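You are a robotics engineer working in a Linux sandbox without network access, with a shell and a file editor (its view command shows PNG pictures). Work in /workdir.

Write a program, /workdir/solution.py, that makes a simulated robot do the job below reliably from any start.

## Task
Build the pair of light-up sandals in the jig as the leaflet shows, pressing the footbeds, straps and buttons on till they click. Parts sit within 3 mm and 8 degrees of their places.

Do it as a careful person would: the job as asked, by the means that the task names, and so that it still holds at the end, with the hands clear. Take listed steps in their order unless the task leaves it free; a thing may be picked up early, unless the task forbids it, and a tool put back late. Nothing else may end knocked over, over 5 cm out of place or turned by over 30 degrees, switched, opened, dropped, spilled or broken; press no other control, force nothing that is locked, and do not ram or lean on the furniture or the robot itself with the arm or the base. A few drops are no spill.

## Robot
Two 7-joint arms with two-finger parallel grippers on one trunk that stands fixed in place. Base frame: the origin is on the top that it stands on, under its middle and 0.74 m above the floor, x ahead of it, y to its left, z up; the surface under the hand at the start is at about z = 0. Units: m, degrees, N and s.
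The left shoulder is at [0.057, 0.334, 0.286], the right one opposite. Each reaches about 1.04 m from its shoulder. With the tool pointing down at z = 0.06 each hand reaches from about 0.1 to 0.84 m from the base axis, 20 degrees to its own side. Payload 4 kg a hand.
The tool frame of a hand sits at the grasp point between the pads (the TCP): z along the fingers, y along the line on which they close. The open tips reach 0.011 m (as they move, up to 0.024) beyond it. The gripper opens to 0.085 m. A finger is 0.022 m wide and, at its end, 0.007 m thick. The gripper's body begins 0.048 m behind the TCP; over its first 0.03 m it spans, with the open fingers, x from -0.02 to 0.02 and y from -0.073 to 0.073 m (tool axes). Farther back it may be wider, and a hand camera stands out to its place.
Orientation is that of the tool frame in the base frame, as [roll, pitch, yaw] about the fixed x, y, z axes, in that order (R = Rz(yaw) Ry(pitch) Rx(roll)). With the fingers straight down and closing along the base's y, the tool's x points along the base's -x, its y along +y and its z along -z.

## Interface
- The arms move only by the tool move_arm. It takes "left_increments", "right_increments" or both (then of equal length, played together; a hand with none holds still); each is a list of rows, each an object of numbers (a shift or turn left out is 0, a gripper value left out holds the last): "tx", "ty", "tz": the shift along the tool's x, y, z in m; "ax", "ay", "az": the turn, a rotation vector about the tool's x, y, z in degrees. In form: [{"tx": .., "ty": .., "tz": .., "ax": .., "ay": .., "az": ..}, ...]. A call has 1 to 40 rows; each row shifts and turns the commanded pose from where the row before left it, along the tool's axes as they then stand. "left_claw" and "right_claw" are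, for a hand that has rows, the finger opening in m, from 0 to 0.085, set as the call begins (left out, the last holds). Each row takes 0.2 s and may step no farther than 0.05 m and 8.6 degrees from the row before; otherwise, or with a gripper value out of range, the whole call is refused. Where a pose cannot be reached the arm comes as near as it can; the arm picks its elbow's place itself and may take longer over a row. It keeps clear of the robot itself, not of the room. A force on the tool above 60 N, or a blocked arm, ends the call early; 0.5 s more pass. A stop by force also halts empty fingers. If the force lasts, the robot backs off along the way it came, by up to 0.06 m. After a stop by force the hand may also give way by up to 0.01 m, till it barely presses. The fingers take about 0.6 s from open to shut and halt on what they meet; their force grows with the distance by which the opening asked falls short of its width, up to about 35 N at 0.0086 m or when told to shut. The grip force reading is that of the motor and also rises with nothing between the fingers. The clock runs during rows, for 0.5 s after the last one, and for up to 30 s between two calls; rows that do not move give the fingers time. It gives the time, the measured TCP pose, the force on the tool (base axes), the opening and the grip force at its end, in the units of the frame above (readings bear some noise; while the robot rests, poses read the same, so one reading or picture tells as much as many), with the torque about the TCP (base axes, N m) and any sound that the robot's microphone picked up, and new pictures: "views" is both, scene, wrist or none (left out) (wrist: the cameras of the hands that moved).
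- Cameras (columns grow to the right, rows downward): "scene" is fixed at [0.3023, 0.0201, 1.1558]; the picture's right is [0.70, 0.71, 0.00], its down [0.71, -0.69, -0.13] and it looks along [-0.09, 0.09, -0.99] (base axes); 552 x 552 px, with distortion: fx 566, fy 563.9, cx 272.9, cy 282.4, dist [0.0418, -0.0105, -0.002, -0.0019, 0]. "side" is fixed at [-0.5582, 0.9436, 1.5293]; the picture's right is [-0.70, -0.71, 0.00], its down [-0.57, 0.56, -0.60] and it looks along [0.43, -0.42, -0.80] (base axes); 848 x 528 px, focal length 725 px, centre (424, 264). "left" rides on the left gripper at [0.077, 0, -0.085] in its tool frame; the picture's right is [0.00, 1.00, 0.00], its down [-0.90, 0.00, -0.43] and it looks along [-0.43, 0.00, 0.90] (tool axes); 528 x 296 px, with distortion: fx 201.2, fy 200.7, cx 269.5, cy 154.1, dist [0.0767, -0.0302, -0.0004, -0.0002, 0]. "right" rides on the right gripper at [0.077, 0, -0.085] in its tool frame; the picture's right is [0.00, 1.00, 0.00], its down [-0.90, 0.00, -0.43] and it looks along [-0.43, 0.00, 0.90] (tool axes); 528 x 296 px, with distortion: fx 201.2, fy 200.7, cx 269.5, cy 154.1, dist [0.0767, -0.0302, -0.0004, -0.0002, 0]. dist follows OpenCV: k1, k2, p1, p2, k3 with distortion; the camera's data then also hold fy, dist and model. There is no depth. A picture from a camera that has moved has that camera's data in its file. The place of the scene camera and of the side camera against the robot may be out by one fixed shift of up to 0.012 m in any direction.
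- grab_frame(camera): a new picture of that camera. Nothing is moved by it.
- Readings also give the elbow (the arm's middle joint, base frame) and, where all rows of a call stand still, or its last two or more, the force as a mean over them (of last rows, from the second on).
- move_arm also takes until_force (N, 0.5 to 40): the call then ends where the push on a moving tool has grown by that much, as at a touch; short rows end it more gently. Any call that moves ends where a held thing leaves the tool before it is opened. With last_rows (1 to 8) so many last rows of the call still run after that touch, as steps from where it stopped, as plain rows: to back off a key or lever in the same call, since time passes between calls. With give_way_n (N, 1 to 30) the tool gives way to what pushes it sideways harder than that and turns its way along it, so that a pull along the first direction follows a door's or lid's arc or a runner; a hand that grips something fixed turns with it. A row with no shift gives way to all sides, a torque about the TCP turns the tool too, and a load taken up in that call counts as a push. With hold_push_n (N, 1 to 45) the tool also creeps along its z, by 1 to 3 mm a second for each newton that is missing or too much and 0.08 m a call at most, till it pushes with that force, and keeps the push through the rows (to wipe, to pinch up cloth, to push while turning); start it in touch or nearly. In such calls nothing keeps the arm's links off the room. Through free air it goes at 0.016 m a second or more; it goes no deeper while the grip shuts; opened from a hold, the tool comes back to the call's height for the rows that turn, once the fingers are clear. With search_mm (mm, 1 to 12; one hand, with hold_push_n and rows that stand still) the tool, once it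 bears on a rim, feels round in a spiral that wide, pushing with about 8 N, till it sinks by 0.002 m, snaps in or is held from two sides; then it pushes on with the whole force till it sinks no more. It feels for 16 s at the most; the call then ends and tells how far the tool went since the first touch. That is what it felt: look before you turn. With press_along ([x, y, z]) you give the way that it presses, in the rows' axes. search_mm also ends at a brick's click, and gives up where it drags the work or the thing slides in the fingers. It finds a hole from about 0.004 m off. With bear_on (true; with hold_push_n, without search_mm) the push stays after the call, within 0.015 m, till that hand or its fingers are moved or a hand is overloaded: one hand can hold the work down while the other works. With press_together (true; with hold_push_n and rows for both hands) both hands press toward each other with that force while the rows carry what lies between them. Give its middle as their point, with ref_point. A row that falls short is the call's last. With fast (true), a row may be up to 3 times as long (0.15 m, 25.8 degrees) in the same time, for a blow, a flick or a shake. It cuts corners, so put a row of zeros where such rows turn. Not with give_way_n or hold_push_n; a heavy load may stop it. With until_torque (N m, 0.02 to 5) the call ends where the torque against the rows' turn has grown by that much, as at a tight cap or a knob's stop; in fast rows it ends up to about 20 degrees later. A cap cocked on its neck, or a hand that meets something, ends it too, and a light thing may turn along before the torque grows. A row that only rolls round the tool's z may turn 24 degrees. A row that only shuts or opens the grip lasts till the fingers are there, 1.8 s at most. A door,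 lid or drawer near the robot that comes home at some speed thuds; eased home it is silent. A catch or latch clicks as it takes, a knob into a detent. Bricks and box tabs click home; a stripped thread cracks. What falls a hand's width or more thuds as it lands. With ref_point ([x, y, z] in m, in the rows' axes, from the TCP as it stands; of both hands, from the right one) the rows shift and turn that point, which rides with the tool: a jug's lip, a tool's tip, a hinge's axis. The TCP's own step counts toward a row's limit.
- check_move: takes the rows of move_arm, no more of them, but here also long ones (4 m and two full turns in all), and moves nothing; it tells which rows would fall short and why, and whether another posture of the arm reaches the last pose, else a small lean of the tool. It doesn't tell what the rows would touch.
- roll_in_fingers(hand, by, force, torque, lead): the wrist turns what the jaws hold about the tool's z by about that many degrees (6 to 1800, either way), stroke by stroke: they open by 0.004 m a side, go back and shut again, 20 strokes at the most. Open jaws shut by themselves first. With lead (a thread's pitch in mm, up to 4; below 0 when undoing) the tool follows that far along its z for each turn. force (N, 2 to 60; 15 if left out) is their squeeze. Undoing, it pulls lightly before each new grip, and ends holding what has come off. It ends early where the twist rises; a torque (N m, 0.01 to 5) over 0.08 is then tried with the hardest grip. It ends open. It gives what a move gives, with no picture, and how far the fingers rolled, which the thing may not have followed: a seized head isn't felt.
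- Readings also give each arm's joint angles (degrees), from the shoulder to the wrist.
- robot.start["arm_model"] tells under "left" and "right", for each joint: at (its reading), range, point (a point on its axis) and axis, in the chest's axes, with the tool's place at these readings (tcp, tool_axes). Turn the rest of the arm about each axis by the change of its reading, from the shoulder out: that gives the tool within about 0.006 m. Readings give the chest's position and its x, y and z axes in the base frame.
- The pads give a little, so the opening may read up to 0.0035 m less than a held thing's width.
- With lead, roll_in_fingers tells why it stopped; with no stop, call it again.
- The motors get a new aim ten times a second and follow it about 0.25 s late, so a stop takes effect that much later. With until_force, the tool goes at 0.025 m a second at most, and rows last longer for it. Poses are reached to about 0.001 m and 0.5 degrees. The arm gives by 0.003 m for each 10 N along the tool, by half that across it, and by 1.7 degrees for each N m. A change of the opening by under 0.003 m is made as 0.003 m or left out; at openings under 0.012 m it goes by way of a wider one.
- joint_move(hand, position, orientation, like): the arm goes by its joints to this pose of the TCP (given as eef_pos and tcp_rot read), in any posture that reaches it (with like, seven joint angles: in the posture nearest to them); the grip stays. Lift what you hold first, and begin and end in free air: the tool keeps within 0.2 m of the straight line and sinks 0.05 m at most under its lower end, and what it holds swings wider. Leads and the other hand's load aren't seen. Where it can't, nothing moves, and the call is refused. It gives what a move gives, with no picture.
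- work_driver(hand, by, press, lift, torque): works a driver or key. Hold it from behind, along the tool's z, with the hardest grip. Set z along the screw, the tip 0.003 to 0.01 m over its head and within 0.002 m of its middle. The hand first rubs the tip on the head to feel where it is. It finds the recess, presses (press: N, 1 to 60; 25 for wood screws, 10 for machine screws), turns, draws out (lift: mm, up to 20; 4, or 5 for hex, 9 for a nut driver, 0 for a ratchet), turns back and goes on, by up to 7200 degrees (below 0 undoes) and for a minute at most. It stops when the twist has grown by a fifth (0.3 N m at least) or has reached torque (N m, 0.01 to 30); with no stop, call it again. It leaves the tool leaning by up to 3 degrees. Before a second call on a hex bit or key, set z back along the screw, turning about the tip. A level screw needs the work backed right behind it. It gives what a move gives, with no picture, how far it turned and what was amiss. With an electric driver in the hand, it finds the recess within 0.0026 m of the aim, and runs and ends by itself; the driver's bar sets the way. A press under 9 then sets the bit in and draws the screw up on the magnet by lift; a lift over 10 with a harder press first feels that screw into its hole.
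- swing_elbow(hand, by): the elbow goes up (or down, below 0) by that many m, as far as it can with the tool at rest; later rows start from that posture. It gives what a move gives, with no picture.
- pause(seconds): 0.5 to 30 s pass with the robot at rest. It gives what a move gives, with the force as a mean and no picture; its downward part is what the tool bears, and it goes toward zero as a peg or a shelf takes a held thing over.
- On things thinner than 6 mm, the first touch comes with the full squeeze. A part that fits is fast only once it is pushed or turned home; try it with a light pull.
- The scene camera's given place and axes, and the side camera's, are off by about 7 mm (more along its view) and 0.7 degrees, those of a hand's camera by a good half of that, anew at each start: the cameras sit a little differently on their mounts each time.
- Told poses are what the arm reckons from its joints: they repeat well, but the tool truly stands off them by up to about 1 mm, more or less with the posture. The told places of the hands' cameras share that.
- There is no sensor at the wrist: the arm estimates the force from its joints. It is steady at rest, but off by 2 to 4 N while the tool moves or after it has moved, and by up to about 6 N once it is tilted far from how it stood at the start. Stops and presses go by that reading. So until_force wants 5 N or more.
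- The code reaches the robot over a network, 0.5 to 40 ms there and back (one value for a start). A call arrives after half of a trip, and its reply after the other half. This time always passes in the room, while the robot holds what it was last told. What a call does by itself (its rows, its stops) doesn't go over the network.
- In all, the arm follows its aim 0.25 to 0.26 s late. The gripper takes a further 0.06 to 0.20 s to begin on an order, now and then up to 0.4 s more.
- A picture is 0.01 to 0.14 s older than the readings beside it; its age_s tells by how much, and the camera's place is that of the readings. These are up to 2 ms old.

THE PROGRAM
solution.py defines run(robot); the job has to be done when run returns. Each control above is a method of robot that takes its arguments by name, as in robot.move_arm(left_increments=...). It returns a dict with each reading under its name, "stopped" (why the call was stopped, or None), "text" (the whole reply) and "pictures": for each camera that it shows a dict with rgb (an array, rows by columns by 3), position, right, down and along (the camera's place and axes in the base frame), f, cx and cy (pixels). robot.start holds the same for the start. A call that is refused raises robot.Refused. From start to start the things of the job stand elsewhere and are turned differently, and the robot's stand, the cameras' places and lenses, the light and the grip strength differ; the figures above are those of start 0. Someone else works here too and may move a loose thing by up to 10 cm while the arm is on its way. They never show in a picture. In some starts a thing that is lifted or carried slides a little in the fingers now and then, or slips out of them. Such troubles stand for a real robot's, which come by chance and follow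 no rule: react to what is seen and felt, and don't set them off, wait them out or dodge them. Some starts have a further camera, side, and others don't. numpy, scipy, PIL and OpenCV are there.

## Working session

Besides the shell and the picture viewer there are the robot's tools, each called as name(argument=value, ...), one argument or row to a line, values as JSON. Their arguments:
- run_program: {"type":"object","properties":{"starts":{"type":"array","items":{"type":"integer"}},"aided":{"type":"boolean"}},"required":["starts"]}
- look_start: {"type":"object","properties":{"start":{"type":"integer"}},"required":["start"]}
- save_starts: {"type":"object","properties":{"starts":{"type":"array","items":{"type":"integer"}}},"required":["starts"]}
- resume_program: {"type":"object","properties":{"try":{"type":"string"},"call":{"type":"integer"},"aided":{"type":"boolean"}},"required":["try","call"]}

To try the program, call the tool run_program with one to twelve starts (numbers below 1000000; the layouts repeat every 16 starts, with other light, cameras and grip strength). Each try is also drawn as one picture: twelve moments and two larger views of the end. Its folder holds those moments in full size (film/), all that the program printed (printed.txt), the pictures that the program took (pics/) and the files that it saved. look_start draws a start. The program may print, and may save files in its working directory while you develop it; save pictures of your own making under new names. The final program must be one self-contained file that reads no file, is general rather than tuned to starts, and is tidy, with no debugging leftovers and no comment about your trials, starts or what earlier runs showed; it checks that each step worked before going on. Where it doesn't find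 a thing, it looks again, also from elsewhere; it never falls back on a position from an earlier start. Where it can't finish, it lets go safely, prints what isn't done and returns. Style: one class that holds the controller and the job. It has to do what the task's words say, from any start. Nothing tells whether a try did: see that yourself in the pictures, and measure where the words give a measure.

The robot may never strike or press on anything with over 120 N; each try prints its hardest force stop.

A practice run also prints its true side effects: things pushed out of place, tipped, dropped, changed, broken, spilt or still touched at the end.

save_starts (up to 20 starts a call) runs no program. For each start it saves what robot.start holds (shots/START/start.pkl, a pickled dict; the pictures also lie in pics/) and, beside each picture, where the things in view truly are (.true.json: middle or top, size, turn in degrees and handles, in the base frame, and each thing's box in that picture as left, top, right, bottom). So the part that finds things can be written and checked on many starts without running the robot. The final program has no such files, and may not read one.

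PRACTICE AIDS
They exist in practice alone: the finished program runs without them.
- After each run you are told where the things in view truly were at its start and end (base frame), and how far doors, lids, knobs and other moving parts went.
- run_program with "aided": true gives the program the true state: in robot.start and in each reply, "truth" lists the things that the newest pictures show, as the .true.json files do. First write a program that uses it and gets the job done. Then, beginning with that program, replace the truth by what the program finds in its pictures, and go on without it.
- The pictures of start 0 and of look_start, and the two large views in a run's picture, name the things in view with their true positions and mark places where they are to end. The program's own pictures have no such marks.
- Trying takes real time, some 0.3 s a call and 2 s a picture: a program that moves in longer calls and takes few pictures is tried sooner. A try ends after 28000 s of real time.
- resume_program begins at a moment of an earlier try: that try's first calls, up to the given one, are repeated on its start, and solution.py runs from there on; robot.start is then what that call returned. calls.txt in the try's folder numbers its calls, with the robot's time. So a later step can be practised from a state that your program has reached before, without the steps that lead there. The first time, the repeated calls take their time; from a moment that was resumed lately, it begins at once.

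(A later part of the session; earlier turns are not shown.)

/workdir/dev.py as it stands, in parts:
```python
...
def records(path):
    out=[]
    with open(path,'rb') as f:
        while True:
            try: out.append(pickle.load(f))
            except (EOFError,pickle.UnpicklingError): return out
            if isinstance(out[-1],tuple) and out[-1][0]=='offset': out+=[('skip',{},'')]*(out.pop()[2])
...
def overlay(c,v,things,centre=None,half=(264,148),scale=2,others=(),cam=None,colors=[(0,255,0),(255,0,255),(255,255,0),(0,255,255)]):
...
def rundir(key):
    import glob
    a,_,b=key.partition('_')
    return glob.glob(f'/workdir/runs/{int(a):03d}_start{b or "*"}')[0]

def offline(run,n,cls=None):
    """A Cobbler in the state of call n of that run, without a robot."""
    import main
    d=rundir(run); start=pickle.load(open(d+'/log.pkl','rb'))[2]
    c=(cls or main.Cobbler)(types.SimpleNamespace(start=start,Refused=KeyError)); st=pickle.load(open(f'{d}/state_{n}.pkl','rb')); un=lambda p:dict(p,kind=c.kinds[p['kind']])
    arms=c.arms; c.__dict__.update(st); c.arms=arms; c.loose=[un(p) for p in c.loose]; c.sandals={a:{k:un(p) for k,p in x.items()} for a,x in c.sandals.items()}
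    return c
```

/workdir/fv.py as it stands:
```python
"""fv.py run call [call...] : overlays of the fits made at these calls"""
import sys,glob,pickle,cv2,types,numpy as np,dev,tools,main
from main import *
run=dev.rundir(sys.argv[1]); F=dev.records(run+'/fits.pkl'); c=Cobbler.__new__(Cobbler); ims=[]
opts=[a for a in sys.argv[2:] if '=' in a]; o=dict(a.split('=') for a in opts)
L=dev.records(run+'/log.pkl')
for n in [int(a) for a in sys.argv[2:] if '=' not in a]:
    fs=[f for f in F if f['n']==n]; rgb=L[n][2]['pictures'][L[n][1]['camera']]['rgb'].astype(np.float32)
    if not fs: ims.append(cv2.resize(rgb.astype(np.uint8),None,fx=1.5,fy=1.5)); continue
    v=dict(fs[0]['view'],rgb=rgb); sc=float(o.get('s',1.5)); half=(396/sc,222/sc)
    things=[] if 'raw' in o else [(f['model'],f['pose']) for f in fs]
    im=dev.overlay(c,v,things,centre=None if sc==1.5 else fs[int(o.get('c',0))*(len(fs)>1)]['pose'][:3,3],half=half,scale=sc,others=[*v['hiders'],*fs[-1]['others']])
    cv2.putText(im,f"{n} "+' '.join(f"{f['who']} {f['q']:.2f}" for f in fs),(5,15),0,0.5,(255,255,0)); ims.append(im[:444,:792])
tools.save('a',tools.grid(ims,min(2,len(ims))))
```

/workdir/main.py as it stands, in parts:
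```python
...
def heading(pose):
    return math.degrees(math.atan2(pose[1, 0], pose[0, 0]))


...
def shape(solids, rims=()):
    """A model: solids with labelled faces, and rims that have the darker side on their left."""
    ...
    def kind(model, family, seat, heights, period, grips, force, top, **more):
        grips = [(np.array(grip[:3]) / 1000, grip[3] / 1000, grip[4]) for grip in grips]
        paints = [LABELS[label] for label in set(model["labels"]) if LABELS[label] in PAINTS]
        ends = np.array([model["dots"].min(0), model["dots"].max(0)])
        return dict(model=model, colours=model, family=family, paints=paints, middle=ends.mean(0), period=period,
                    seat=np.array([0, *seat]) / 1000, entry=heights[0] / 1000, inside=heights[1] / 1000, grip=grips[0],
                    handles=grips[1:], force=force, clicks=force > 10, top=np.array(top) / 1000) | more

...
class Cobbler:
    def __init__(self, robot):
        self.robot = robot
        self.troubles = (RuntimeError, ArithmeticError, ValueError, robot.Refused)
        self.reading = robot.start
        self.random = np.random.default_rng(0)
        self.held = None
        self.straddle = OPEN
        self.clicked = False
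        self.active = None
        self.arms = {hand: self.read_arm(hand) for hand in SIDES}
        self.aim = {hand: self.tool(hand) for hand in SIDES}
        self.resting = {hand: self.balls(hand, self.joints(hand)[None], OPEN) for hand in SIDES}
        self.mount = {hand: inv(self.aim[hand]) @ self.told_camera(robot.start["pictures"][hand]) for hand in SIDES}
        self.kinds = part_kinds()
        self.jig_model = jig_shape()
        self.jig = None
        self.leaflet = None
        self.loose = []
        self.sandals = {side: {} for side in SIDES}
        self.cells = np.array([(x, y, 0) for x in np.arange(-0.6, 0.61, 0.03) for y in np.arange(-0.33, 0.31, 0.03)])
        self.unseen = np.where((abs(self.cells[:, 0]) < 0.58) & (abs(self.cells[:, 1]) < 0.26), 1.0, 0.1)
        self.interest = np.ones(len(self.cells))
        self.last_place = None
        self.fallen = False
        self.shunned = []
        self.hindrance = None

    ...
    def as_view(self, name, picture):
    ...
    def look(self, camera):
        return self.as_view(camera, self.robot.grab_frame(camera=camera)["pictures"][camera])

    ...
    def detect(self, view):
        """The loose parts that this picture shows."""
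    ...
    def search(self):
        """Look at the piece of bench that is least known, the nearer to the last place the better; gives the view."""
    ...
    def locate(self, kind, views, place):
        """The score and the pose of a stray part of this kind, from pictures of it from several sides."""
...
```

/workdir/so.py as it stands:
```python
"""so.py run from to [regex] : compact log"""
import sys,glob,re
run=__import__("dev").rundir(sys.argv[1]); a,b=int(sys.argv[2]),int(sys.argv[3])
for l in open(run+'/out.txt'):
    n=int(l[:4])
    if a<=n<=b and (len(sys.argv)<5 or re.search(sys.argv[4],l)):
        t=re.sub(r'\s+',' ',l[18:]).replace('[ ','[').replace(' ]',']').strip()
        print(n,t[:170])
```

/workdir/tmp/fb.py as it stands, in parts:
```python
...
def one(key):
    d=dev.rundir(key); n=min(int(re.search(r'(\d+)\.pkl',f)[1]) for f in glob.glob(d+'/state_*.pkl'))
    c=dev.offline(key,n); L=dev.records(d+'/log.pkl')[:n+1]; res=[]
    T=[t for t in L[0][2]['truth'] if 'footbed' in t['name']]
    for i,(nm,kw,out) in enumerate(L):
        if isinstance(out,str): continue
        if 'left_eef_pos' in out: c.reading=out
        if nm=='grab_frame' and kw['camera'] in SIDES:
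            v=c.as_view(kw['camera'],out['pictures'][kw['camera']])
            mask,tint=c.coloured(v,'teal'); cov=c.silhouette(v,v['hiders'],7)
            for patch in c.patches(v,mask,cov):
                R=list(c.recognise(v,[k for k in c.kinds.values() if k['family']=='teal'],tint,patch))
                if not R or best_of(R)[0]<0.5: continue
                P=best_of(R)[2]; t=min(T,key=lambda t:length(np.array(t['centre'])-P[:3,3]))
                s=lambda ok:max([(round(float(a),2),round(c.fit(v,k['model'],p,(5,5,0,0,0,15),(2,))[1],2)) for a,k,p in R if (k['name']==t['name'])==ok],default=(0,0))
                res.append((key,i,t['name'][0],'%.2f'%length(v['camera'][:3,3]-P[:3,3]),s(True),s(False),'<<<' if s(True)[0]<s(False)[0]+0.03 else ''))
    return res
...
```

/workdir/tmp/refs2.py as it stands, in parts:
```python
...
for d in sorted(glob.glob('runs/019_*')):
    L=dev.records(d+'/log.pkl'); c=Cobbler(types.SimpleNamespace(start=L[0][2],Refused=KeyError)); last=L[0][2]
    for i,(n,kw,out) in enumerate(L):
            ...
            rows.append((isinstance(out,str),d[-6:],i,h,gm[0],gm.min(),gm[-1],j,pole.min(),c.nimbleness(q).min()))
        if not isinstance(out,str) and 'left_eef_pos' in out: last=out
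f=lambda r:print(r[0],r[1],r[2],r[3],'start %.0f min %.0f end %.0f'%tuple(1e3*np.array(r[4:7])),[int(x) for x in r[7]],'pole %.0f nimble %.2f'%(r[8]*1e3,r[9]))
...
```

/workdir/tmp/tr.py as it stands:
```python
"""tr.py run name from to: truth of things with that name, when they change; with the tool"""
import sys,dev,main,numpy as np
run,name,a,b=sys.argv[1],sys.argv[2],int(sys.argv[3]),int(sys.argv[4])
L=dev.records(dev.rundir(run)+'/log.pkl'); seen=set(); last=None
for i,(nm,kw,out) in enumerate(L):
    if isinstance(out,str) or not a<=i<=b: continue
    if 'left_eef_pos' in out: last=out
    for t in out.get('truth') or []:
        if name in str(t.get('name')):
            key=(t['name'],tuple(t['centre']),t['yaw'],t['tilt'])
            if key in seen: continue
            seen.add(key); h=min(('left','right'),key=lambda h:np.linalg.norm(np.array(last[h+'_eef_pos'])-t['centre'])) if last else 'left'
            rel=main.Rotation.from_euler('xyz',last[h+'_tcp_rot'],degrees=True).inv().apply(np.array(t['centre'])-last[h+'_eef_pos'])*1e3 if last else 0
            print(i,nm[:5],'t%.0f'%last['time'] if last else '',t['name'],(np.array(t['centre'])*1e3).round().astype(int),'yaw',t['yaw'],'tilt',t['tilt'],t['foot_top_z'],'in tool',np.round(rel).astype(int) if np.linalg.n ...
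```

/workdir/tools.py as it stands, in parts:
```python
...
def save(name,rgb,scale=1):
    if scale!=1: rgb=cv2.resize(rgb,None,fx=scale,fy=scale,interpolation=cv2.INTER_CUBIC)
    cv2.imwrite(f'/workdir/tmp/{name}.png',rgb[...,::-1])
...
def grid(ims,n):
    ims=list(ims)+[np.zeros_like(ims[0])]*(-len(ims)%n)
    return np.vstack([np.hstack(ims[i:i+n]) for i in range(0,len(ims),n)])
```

```bash
cd /workdir; cat > tmp/crop.py <<'E'
"""crop.py RUN zoom half  call:x,y,z ... : zoomed crops around room points (mm)"""
import sys,dev,main,numpy as np,types,cv2,tools,glob,pickle
from main import *
run=sys.argv[1]; zoom=float(sys.argv[2]); half=int(sys.argv[3]); d=dev.rundir(run); L=dev.records(d+'/log.pkl')
c=dev.offline(run,sorted(int(f.split('_')[-1][:-4]) for f in glob.glob(d+'/state_*'))[0]); ims=[]
for a in sys.argv[4:]:
    n,p=a.split(':'); n=int(n); p=np.array(p.split(','),float)/1000
    while L[n][0]!='grab_frame': n+=1
    k=n
    while isinstance(L[k][2],str) or 'left_eef_pos' not in L[k][2]: k-=1
    c.reading=L[k][2]; cam=L[n][1]['camera']; v=c.as_view(cam,L[n][2]['pictures'][cam])
    im=dev.overlay(c,v,[],centre=p,half=half,scale=zoom); cv2.putText(im,str(n),(3,12),0,0.45,(255,255,0)); ims.append(im)
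tools.save('a',tools.grid(ims,min(len(ims),int(1300//ims[0].shape[1]))))
E
./py tmp/crop.py 19_29 6 25 799:335,150,5 802:335,150,5 805:335,150,5 811:335,150,5 816:335,150,5 823:334,150,118 783:28,229,5 785:28,229,5
```

```text
(no output)
```

View /workdir/tmp/a.png

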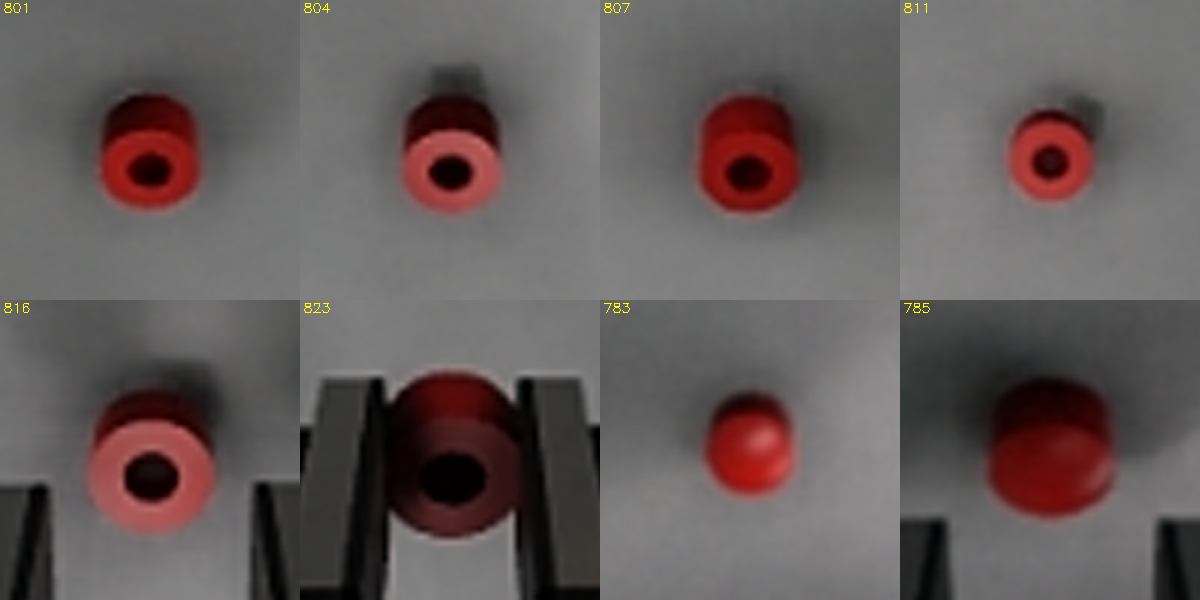

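```bash
cd /workdir; python3 so.py 19_29 74 82 | cut -c1-150; ./py tmp/tr.py 19_29 "right outsole" 74 84 | cut -c1-110; python3 so.py 19_40 73 81 | cut -c1-150; ./py tmp/tr.py 19_40 "right outsole" 74 84 | cut -c1-110;  python3 so.py 19_40 99 107 | cut -c1-150; python3 so.py 19_32 577 584 | cut -c1-150;  ./py tmp/tr.py 19_32 "heel" 577 586 | cut -c1-110; python3 so.py 19_29 728 737 | cut -c1-150
```

```text
74 hover l z135.4 err [-0.26 -0.23 0.07] F [-0.1, 0.0, 0.1] w72.1 g 0.1
76 pick l z50.5 err [-0.19 0.03 -0.73] F [2.1, -1.2, 0.0] w72.1 g 0.0
77 fit look_closely q0.99 d [-0.05 -0.27 0.] [-0. -0. -0.03] at [230.02 -215.7 0.] -90.6
78 pick l z51.0 err [0.08 -0.13 -0.23] F [2.2, -1.2, -0.1] w72.1 g 0.0
79 pick l z24.9 err [-0.02 0.47 -0.43] F [0.8, -0.1, 1.1] w72.1 g 0.1
80 grasp l z24.9 err [0. 0. 0.] F [0.0, -0.2, 1.2] w56.4 g 9.0 {'stopped': 'stopped in row 4 (left hand): the held thing left the tool; the commanded 
81 grasp l z25.5 err [0. 0. 0.] F [-0.2, 0.3, 3.4] w57.1 g 13.7 {'stopped': 'stopped in row 4 (left hand): the held thing left the tool; the commanded
82 grasp l z25.0 err [-0.1 0.4 -0.5] F [-0.9, 0.0, 0.7] w56.8 g 0.4
82 NOTE right outsole for the right sandal: the fingers didn't get hold of it
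74 move_ t238 right outsole [ 230 -216    9] yaw -91.0 tilt 0 [0.0, 0.018] in tool -  
80 move_ t248 right outsole [ 231 -215    9] yaw -90.0 tilt 0 [0.0, 0.018] in tool [ 4  0 16] stopped in row 4
81 move_ t249 right outsole [ 231 -215    9] yaw -91.0 tilt 0 [0.0, 0.018] in tool [ 4  0 17] stopped in row 4
82 move_ t251 right outsole [ 231 -216    9] yaw -91.0 tilt 0 [0.0, 0.018] in tool [ 4  1 16]  
83 move_ t253 right outsole [ 233 -213    9] yaw -88.0 tilt 0 [0.0, 0.018] in tool - stopped in row 7 (left ha
73 hover r z135.6 err [-0.08 -0.19 0.27] F [0.3, 1.7, 1.4] w71.5 g 0.1
75 pick r z51.3 err [-0.38 0.05 0.07] F [-0.1, 2.3, 0.4] w71.5 g 0.1
76 fit look_closely q0.81 d [0.16 -0.3 0.] [-0. -0. 0.03] at [280.89 -94.82 0.] -86.1
77 pick r z51.5 err [0.01 0.23 0.27] F [-0.1, 2.3, 0.4] w71.5 g 0.0
78 pick r z25.3 err [-0.19 0.13 -0.03] F [-1.3, -1.0, 3.0] w71.5 g 0.0
79 grasp r z25.2 err [0. 0. 0.] F [-0.9, -0.5, 5.8] w57.3 g 16.7 {'stopped': 'stopped in row 4 (right hand): the held thing left the tool; the command
80 grasp r z25.5 err [0. -0.1 0.3] F [-1.1, -0.2, 4.6] w54.0 g 6.8
81 grasp r z25.5 err [0. -0.1 0.3] F [-1.2, -0.2, 4.6] w54.0 g 5.8
81 NOTE right outsole for the right sandal: the fingers didn't get hold of it
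74 grab_  right outsole [281 -94   9] yaw -86.0 tilt 0 [0.0, 0.018] in tool 0  
99 > travel left [327.98 -26.38 159.58] yaw 90 lean 25
101 > pick [280.66 -91.57] -86 worth 2.00
101 > travel left [271.4 -117.01 145.85] yaw 4 lean 10
103 hover l z146.0 err [0.3 -0.29 0.15] F [1.2, 2.0, 0.1] w31.5 g 0.0
104 pick l z74.2 err [0.2 0.21 -0.23] F [0.2, 1.0, 1.7] w31.5 g 0.1
105 pick l z35.5 err [0.3 -0.09 -0.35] F [1.1, 1.2, 2.5] w31.5 g 0.1
106 grasp l z36.0 err [0.4 -0.29 0.15] F [1.7, 1.5, 2.6] w14.5 g 0.3
107 grasp l z36.0 err [0.2 -0.19 0.15] F [1.5, 2.2, 2.4] w14.5 g 0.1
107 NOTE right outsole for the right sandal: the fingers didn't get hold of it
578 pick r z82.8 err [-0.43 0.4 -0.36] F [0.0, 0.1, 2.1] w62.6 g 0.0
579 fit look_closely q0.52 d [-0.04 -0.71 -0.] [-0. -0. -0.52] at [395.07 -41.61 -0.] -135.4
580 pick r z83.0 err [0.21 -0.07 -0.16] F [0.0, -0.2, 1.4] w62.6 g 0.0
581 pick r z47.1 err [0.41 0.13 -0.36] F [-0.3, -0.3, 1.2] w62.6 g 0.0
582 grasp r z47.6 err [0.31 0.13 0.14] F [-0.9, -0.2, 2.5] w45.5 g 7.6
583 grasp r z47.6 err [0.31 0.13 0.14] F [-0.8, -0.2, 2.4] w45.1 g 7.8
584 grasp r z47.6 err [0.31 0.13 0.14] F [-0.9, -0.2, 2.4] w45.1 g 7.3
584 NOTE heel strap for the left sandal: the fingers didn't get hold of it
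577 grab_  heel strap [396 -42  23] yaw -135.0 tilt 0 [0.0, 0.046] in tool 0  
582 move_ t1024 heel strap [395 -41  23] yaw -135.0 tilt 0 [0.0, 0.047] in tool [-11   0  25]  
730 hover r z157.5 err [-0.23 0.13 0.04] F [-0.7, -0.8, 1.1] w63.2 g 0.1
732 pick r z83.2 err [-0.1 -0.01 0.04] F [-1.1, 0.1, 0.7] w63.2 g 0.0
733 fit look_closely q0.81 d [0.18 -0.85 0.] [0. -0. -0.29] at [392.85 182.29 0.] 89.2
734 pick r z83.2 err [-0.05 0.17 0.04] F [-1.8, 0.5, 0.9] w63.2 g 0.0
735 pick r z46.7 err [-0.15 0.17 -0.76] F [-1.2, 0.3, 1.6] w63.2 g 0.1
736 grasp r z47.9 err [-0.05 0.57 0.44] F [-1.5, 0.2, 3.5] w45.6 g 7.0
737 grasp r z47.9 err [-0.05 0.57 0.44] F [-1.5, 0.3, 3.6] w45.6 g 7.9
737 NOTE heel strap for the right sandal: the fingers didn't get hold of it
```

```bash
cd /workdir; cat > tmp/grips.py <<'E'
import sys,re,glob,collections
G=collections.defaultdict(list)
for f in sorted(glob.glob(f'runs/{sys.argv[1]}_*/out.txt')):
    cur=None; seq=[]
    for l in open(f):
        m=re.search(r'==== \w+ (.*)',l)
        if m: cur=m.group(1).replace('left ','').replace('right ','')
        m=re.search(r' (grasp|pick|rise) . z.* w([-\d.]+) g ([-\d.]+)(.*)',l)
        if m and (m.group(1)=='grasp' or seq):
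            seq.append('%s/%.0f%s'%(m.group(2),float(m.group(3)),'!' if 'left the tool' in m.group(4) else '')+(' |' if m.group(1)=='pick' else ''))
            if m.group(1)=='rise': G[cur].append(' '.join(seq)); seq=[]
for k,v in G.items():
    if k in sys.argv[2:] or len(sys.argv)<3:
        print(k); [print('   ',x) for x in v[:22]]
E
python3 tmp/grips.py 019 outsole "ball cushion" "heel strap" footbed | cut -c1-90 | pr -2 -t -w 170; python3 tmp/grips.py 019 "toe strap" "instep strap" "flower button" | awk 'NR%3==1'| cut -c1-80 | pr -2 -t -w 160
```

```text
outsole										     	 32.8/26 32.8/25 32.8/26 | 32.8/26
    18.4/16 18.9/16 18.9/16 18.4/16 | 18.4/16					     	 32.8/25 32.8/25 32.8/25 | 32.8/24
    56.3/5 56.3/5 56.0/4 | 56.0/4						     	 32.8/30 32.8/30 32.8/30 | 32.8/30
    56.3/5 56.3/5 56.0/4 | 56.0/5						     	 32.8/30 32.8/29 32.8/30 | 32.8/30
    55.9/6 55.9/6 55.9/5 | 55.9/5						     footbed
    56.4/8 56.7/8 56.7/7 56.4/6 | 56.4/6					     	 40.3/15 40.3/15 40.3/15 | 40.3/14
    56.4/5 56.4/5 55.9/4 | 55.9/4						     	 40.3/15 40.3/15 40.3/15 | 40.3/15
    56.4/9! 57.1/14! 56.8/0 54.4/0!						     	 52.0/13 52.0/14 52.0/13 | 52.0/13
    55.9/7 55.9/6 55.9/6 | 55.6/6						     	 40.5/16 40.5/16 40.5/16 | 40.5/16
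    56.0/5 56.0/6 55.6/4 | 55.6/4						     	 40.5/16 40.5/16 40.5/16 | 40.5/16
    56.3/5 56.3/5 56.0/4 | 56.0/4						     	 40.3/15 40.3/14 40.3/14 | 40.3/14
    56.0/6 56.0/6 55.6/5 | 55.6/4						     	 40.9/15 40.9/14 40.3/14 | 40.3/14
    17.8/21 17.8/21 17.8/21 | 17.8/21						     	 39.9/18 39.9/18 39.9/18 | 39.9/18
    56.0/5 56.0/5 55.6/4 | 55.6/4						     	 39.9/18 39.9/18 39.9/18 | 39.9/18
    56.4/5 56.4/5 56.0/5 | 56.0/4						     	 40.8/15 40.8/14 40.8/14 | 40.8/14
    18.8/15 18.8/15 18.8/15 | 18.8/14						     	 40.4/15 40.4/14 40.4/15 | 40.4/14
    56.0/5 56.0/5 55.6/4 | 55.6/4						     	 40.5/18 40.5/17 40.5/17 | 40.5/18
    18.7/15 18.7/16 18.7/16 | 18.7/16						     	 40.5/18 40.5/18 40.5/18 | 40.5/18
    56.5/6 56.5/6 56.0/5 | 56.0/5						     heel strap
    56.5/5 56.5/5 56.0/5 | 56.0/5						     	 47.3/6 47.3/6 46.8/6 | 46.8/6
    56.0/5 56.0/5 56.0/4 | 56.0/4						     	 50.0/13! 47.6/5 47.6/6 47.6/4 | 47.6/6
    57.3/17! 54.0/7 54.0/6 71.5/0						     	 47.6/6 47.6/5 47.6/5 | 47.6/5
    14.5/0 14.5/0 14.5/0							     	 46.7/8! 44.0/22 50.0/10! 47.3/2 47.6/6 | 47.6/5
ball cushion									     	 45.6/7 45.6/8 63.6/0
    32.5/31 32.5/31 32.5/31 | 32.5/31						     	 47.6/6 47.6/6 47.3/5 | 47.3/5
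    32.8/30 32.8/30 32.8/31 | 32.8/30						     	 47.2/5 47.2/5 47.2/5 | 47.2/5
    32.5/27 32.5/28 32.5/27 | 32.5/28						     	 48.1/6 48.1/6 47.5/5 | 47.5/5
    32.8/28 32.8/28 32.8/28 | 32.8/27						     	 46.5/7 46.5/6 46.5/6 | 46.5/6
    32.8/38 32.8/37 32.8/37 | 32.8/37						     	 45.5/8 45.1/8 45.1/7 63.3/0
    32.4/31 32.4/32 32.4/31 | 32.4/31						     	 47.6/6! 47.3/5 47.3/6 47.3/5 | 47.3/6
    32.4/37 32.4/37 32.4/37 | 32.4/36						     	 40.9/19 46.5/6 46.5/7 46.5/6 | 46.5/6
    32.5/42 32.5/42 32.5/41 | 32.5/42						     	 47.3/6 47.3/6 47.3/5 | 47.3/6
    32.5/35 32.5/35 32.5/36 | 32.5/35						     	 47.5/6 47.5/6 47.3/5 | 47.3/5
    32.9/35 32.9/34 32.9/35 | 32.9/35						     	 46.7/5 46.7/5 46.7/6 | 46.7/6
    32.8/26 32.8/26 32.8/26 | 32.8/26
toe strap									    16.9/14 16.9/14 16.9/14 | 16.9/14
    16.4/16 16.4/15 16.4/15 | 16.4/15						    16.7/14 16.7/14 16.7/14 | 16.7/14
    62.5/4 62.5/4 62.8/9! | 61.6/4						    16.1/20 16.1/20 16.1/20 | 16.1/20
    16.1/19 16.1/19 16.1/18 | 16.1/18						flower button
    16.0/18 16.0/17 16.0/17 | 16.0/18						    20.3/36 20.3/36 20.3/36 | 20.3/36
instep strap									    20.5/34 20.5/34 20.5/34 | 20.5/34
```

```bash
cd /workdir; cat tmp/loc.py; python3 so.py 19_40 81 125 '>|NOTE' | cut -c1-120;  ./py tmp/tr.py 19_40 "right outsole" 81 125 | cut -c1-110
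```

```text
"""loc.py RUN... : locate on the recorded drops"""
import sys,pickle,cv2,numpy as np,dev,tools,os,time
from main import *
from multiprocessing import Pool
def one(job):
    key,k,D=job; d=dev.rundir(key); L=dev.records(d+'/log.pkl'); c=dev.offline(key,D['state']); V=[]
    for i,(nm,kw,out) in enumerate(L[:D['calls'][-1]+1]):
        if isinstance(out,str): continue
        if 'left_eef_pos' in out: c.reading=out
        if i in D['calls']: V.append(c.as_view(kw['camera'],out['pictures'][kw['camera']])); truth=out.get('truth',[]); V[-1]['truth']=truth
    kind=c.kinds[D['name']]; c.last_place=D['place']*[1,1,0]; t=time.time()
    clues=c.clues(V[0],kind)
    if not clues: return f"{key} {k} {D['name']} no clue",None
    score,pose=c.locate(kind,V[1:],clues[0]); t=time.time()-t
    if pose is None: return f"{key} {k} {D['name']} clue {clues[0]} none",None
    T=[x for v in V for x in v['truth'] if x['name']==D['name']]; dots=kind['model']['dots']; mid=carry(pose,(dots.min(0)+dots.max(0))/2)
    tr=min(T,key=lambda x:length(np.array(x['centre'])-mid)) if T else None
    txt=f"{key} {k} {D['name']:13s} {len(clues)} score {score:.2f} tilt {np.degrees(np.arccos(pose[2,2].clip(-1,1))):.0f} yaw {heading(pose):.0f} low {carry(pose,dots)[:,2].min()*1e3:.1f} t{t:.0f}"
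    if tr: txt+=f" | err {((mid-tr['centre'])*1e3).round(1)} tilt {tr.get('tilt')} yaw {tr.get('yaw')}"
    half=max(35,int(np.ptp(dots)*600)); ims=[dev.overlay(c,v,[(kind['model'],pose)],centre=mid,half=half,scale=100/half,others=v['hiders']) for v in V[1:]]
    ims=[cv2.resize(i,(200,200)) for i in ims]
    while len(ims)<3: ims.append(0*ims[0])
    cv2.putText(ims[0],f"{key} {k} {score:.2f}",(3,14),0,0.45,(255,255,0))
    return txt,np.hstack(ims)
if __name__=='__main__':
    jobs=[]
    for a in sys.argv[1:]:
        key,_,ks=a.partition(':'); f=dev.rundir(key)+'/drops.pkl'
        if os.path.exists(f): jobs+=[(key,k,D) for k,D in enumerate(pickle.load(open(f,'rb'))) if not ks or str(k) in ks]
    rows=[]
    for txt,im in Pool(2).imap(one,jobs):
        print(txt,flush=True)
        if im is not None: rows.append(im)
    for i in range(0,len(rows),12): tools.save('a%d'%(i//12),tools.grid(rows[i:i+12],2))
81 NOTE right outsole for the right sandal: the fingers didn't get hold of it
83 > search
83 > travel right [275.29 -81.97 196.51] yaw 60 lean 0
85 > travel right [270.75 -150.12 159.58] yaw -90 lean 25
87 > travel right [318.85 -66.8 159.58] yaw 30 lean 25
89 > travel right [222.64 -66.8 159.58] yaw 150 lean 25
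91 > search
91 > travel right [429.32 218.84 196.19] yaw 180 lean 0
93 > travel left [279.87 -109.7 159.58] yaw -150 lean 25
93 > travel right [330.1 -329.9 450.] yaw 180 lean 0
96 > travel left [376.08 -109.7 159.58] yaw -30 lean 25
99 > travel left [327.98 -26.38 159.58] yaw 90 lean 25
101 > pick [280.66 -91.57] -86 worth 2.00
101 > travel left [271.4 -117.01 145.85] yaw 4 lean 10
107 NOTE right outsole for the right sandal: the fingers didn't get hold of it
108 > search
108 > travel left [274.66 -79.59 196.51] yaw -30 lean 0
110 > travel left [295.09 -133.21 159.58] yaw -120 lean 25
112 > travel left [378.41 -85.1 159.58] yaw 0 lean 25
115 > travel left [295.09 -37. 159.58] yaw 120 lean 25
117 > pick [280.52 -87.65] -86 worth 1.00
117 > travel left [270.95 -107.89 142.74] yaw -176 lean 0
81 move_ t240 right outsole [281 -94   9] yaw -86.0 tilt 0 [0.0, 0.018] in tool [ 3  0 17]  
106 move_ t325 right outsole [281 -89   9] yaw -86.0 tilt 0 [0.0, 0.018] in tool [ 11 -23  31]  
```

```bash
cd /workdir; cat > tmp/a.py <<'E'
import sys,dev,main,numpy as np,pickle,time,glob,tools,cv2
from main import *
key='19_40'; d=dev.rundir(key); L=dev.records(d+'/log.pkl'); print(sorted(glob.glob(d+'/state*'))[-8:])
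n0=max(n for n in (int(f.split('_')[-1][:-4]) for f in glob.glob(d+'/state_*')) if n<81)
c=dev.offline(key,n0); kind=c.kinds['right outsole']; c.loose=[p for p in c.loose if p['kind'] is not kind]; V={}
for i,(nm,kw,out) in enumerate(L[:120]):
    if isinstance(out,str): continue
    if 'left_eef_pos' in out: c.reading=out
    if nm=='grab_frame' and i>84: V[i]=c.as_view(kw['camera'],out['pictures'][kw['camera']])
print(list(V)); ks=list(V); ims=[]
for grp in (ks[1:4],ks[5:8],ks[9:12]):
    views=[V[i] for i in grp]; place=np.array([0.285,-0.094,0.012])
    s,p=c.locate(kind,views,place); print(grp,s,p[:3,3]*1e3,p[2,2],heading(p))
    for v in views: print('   ',[(round(x['worth'],2),(x['pose'][:2,3]*1e3).round(1),round(heading(x['pose']))) for x in c.detect(v) if x['kind'] is kind])
    ims+=[dev.overlay(c,v,[(kind['model'],p)],centre=p[:3,3],half=(130,100),scale=1.6,others=v['hiders']) for v in views]
tools.save('a',tools.grid(ims,3))
E
./py tmp/a.py
```

```text
['/workdir/runs/019_start40/state_557.pkl', '/workdir/runs/019_start40/state_589.pkl', '/workdir/runs/019_start40/state_640.pkl', '/workdir/runs/019_start40/state_683.pkl', '/workdir/runs/019_start40/state_708.pkl', '/workdir/runs/019_start40/state_71.pkl', '/workdir/runs/019_start40/state_735.pkl', '/workdir/runs/019_start40/state_762.pkl']
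[85, 87, 89, 91, 93, 96, 99, 101, 110, 112, 115, 117]
[87, 89, 91] 0.4759381901088854 [283.57 -95.99  -3.07] 0.99688770348441 -83.7787200528055
    [(np.float64(0.73), array([281.9, -93.9]), -86)]
    [(np.float64(0.74), array([280.8, -94.3]), -86)]
    [(np.float64(0.73), array([281.5, -94.8]), -86)]
[96, 99, 101] 0.7172914508131978 [280.59 -93.08   0.17] 0.9999983440010067 -85.82862744632136
    [(np.float64(0.75), array([281.2, -93.1]), -86)]
    [(np.float64(0.69), array([280.5, -92.8]), -86)]
    [(np.float64(0.7), array([279.9, -93.3]), -86)]
[112, 115, 117] 0.7119201891530987 [280.52 -87.61   0.17] 0.999990306120748 -85.87807586847501
    [(np.float64(0.74), array([280.9, -87.7]), -86)]
    [(np.float64(0.68), array([280. , -87.6]), -86)]
    [(np.float64(0.71), array([280.4, -87.8]), -86)]
```

View /workdir/tmp/a.png

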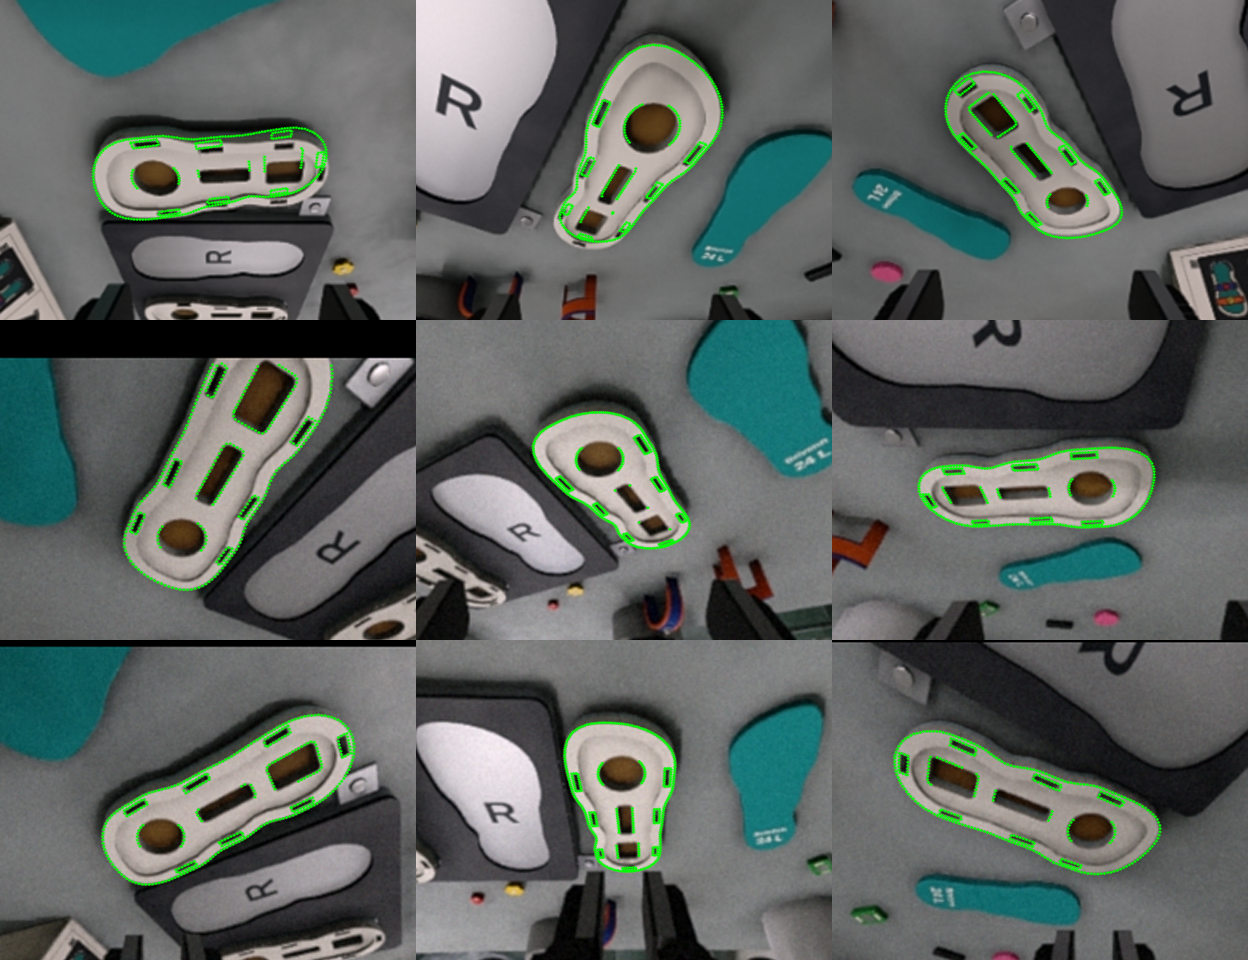

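```bash
cd /workdir; python3 so.py 19_26 393 461 '>|NOTE|grasp|stopped' | cut -c1-140;  ./py tmp/tr.py 19_26 "shank" 393 461 | cut -c1-110; ./py tmp/tr.py 19_26 "instep" 393 461 | cut -c1-110
```

```text
393 > install ==== left arch shank
393 > pick [337.21 248.38] 54 worth 0.00
393 > travel left [337.21 248.38 138.2] yaw -36 lean 0
401 grasp l z28.1 err [0.31 0.05 -0.1] F [-0.6, -0.7, 2.6] w12.0 g 43.8
402 grasp l z28.1 err [0.31 0.05 -0.1] F [-0.4, -0.9, 2.6] w12.0 g 43.8
404 NOTE arch shank for the left sandal: it slipped out of the fingers
405 > search
405 > travel left [336.04 258.09 194.65] yaw 60 lean 0
407 > travel left [309.68 171.88 117.41] yaw -60 lean 25
409 > travel left [309.68 206.79 117.41] yaw 60 lean 25
412 > travel right [279.45 189.33 117.41] yaw 180 lean 25
412 > travel left [304.6 444.01 450.] yaw -155 lean 0
415 > pick [294.25 184.88] -123 worth 2.00
415 NOTE arch shank for the left sandal: no hand can get at it
416 > pick [316.98 169.21] 33 worth 0.40
416 > travel right [316.98 169.21 176.84] yaw -147 lean 0
424 grasp r z67.2 err [-0.06 0.42 0.36] F [2.1, 1.9, 0.8] w16.3 g 15.0
425 grasp r z67.2 err [-0.06 0.42 0.36] F [2.1, 2.0, 1.0] w16.3 g 14.9
427 > set_aside
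427 > travel right [306.82 49.57 177.2] yaw -180 lean 0
431 put_down r z67.3 err [0. 0. 0.] F [2.2, 1.7, 1.2] w16.3 g 14.7 {'stopped': "stopped in row 11 (right hand): the force on the tool change
433 > pick [294.25 184.88] -123 worth 2.00
433 > travel right [295.83 187.36 134.62] yaw 57 lean 0
438 grasp r z24.5 err [-0.13 0.24 -0.12] F [1.0, 0.8, -0.1] w37.6 g 40.6
439 grasp r z24.5 err [-0.13 0.24 -0.12] F [1.0, 0.8, 0.0] w37.6 g 41.5
441 > set_aside
441 > travel right [355.19 199.64 132.09] yaw -0 lean 43
446 put_down r z23.0 err [0. 0. 0.] F [2.1, 2.5, -2.1] w37.6 g 42.0 {'stopped': "stopped in row 11 (right hand): the force on the tool chang
448 > pick [366.86 199.64] 180 worth 1.00
448 > travel right [366.86 199.64 138.2] yaw -90 lean 0
452 > travel right [374.95 200.99 138.2] yaw -90 lean 0
460 grasp r z31.2 err [0.22 0.47 3.] F [3.0, 1.0, 4.2] w0.0 g 33.8
461 grasp r z31.2 err [0.22 0.47 3.] F [3.0, 1.0, 4.3] w0.0 g 34.0
461 NOTE arch shank for the left sandal: the fingers didn't get hold of it
393 move_ t930 arch shank [336 246   4] yaw -125.0 tilt 0 [0.0, 0.009] in tool -  
393 move_ t930 arch shank [ 215 -531    4] yaw -109.0 tilt 0 [0.0, 0.009] in tool -  
401 move_ t945 arch shank [336 247   4] yaw -125.0 tilt 0 [0.0, 0.009] in tool [-1  0 24]  
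403 move_ t948 arch shank [336 246  15] yaw -125.0 tilt 0 [0.01, 0.019] in tool [ 0  0 24]  
404 move_ t950 arch shank [325 231  32] yaw 55.0 tilt 173 [0.027, 0.038] in tool -  thud
405 move_ t951 arch shank [296 187   4] yaw -124.0 tilt 0 [0.0, 0.009] in tool -  
438 move_ t1041 arch shank [296 188   4] yaw -123.0 tilt 0 [0.0, 0.009] in tool [ 1  0 20]  
440 move_ t1044 arch shank [296 188  15] yaw -123.0 tilt 0 [0.01, 0.019] in tool [ 1  0 20]  
441 move_ t1046 arch shank [296 187 116] yaw -123.0 tilt 0 [0.112, 0.121] in tool [ 0  0 21]  
442 joint t1051 arch shank [357 192 165] yaw -148.0 tilt 26 [0.155, 0.175] in tool [ 1  0 20]  
443 joint t1055 arch shank [370 200 118] yaw 179.0 tilt 43 [0.11, 0.125] in tool [ 1  0 20]  
445 move_ t1057 arch shank [369 200  33] yaw 179.0 tilt 43 [0.025, 0.04] in tool [ 1  0 20]  
446 move_ t1060 arch shank [370 200   9] yaw 179.0 tilt 43 [0.001, 0.016] in tool [ 2  0 21] stopped in row 11
447 move_ t1061 arch shank [375 200   4] yaw 179.0 tilt 0 [0.0, 0.009] in tool [ 2  0 27]  
460 move_ t1082 arch shank [379 203   4] yaw -176.0 tilt 0 [0.0, 0.009] in tool [-1 -4 27]  
393 move_ t930 instep strap [319 169  30] yaw 33.0 tilt 0 [0.0, 0.061] in tool -  
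426 move_ t1010 instep strap [319 169  39] yaw 33.0 tilt 0 [0.009, 0.07] in tool [ 1  0 37]  
427 move_ t1012 instep strap [319 169 143] yaw 33.0 tilt 0 [0.113, 0.173] in tool [ 1  0 37]  
428 joint t1017 instep strap [306  49 141] yaw 0.0 tilt 0 [0.11, 0.171] in tool [ 1 -1 37]  
429 grab_ t1017 instep strap [306  49 140] yaw 0.0 tilt 0 [0.11, 0.171] in tool [ 1 -1 38]  
430 move_ t1018 instep strap [306  49  55] yaw 0.0 tilt 0 [0.025, 0.086] in tool [ 1  0 37]  
431 move_ t1021 instep strap [306  49  30] yaw 0.0 tilt 0 [0.0, 0.061] in tool [ 1  0 37] stopped in row 11 (r
```

```bash
cd /workdir; python3 so.py 19_26 447 461 | cut -c1-140;  ./py fv.py 19_26 451 454 457 s=4
```

```text
447 let_go r z22.9 err [0.2 0. -0.1] F [2.6, 2.7, -2.4] w44.5 g 0.0
448 rise r z129.5 err [0.3 -0.8 0.12] F [-0.2, 4.6, -4.2] w44.5 g 0.1
448 > pick [366.86 199.64] 180 worth 1.00
448 > travel right [366.86 199.64 138.2] yaw -90 lean 0
451 hover r z138.1 err [-0.16 -0.84 -0.1] F [1.6, 1.5, -0.2] w18.4 g 0.1
452 > travel right [374.95 200.99 138.2] yaw -90 lean 0
454 hover r z138.5 err [0.15 0.21 0.3] F [0.9, 1.7, -0.5] w18.4 g 0.1
456 pick r z49.0 err [-0.03 0.19 0.2] F [1.6, 0.8, -2.9] w18.4 g 0.0
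457 fit look_closely q0.77 d [0.06 -0.31 -0.] [0. -0. 0.13] at [375.08 201.73 -0.] 179.2
458 pick r z49.2 err [0.02 -0.23 0.4] F [1.6, 0.9, -3.1] w18.4 g 0.1
459 pick r z28.1 err [-0.08 -0.33 -0.1] F [1.0, 2.8, -0.3] w18.4 g 0.2
460 grasp r z31.2 err [0.22 0.47 3.] F [3.0, 1.0, 4.2] w0.0 g 33.8
461 grasp r z31.2 err [0.22 0.47 3.] F [3.0, 1.0, 4.3] w0.0 g 34.0
461 NOTE arch shank for the left sandal: the fingers didn't get hold of itTraceback (most recent call last):
  File "/workdir/fv.py", line 8, in <module>
    fs=[f for f in F if f['n']==n]; rgb=L[n][2]['pictures'][L[n][1]['camera']]['rgb'].astype(np.float32)
                                                            ~~~~~~~^^^^^^^^^^
KeyError: 'camera'
```

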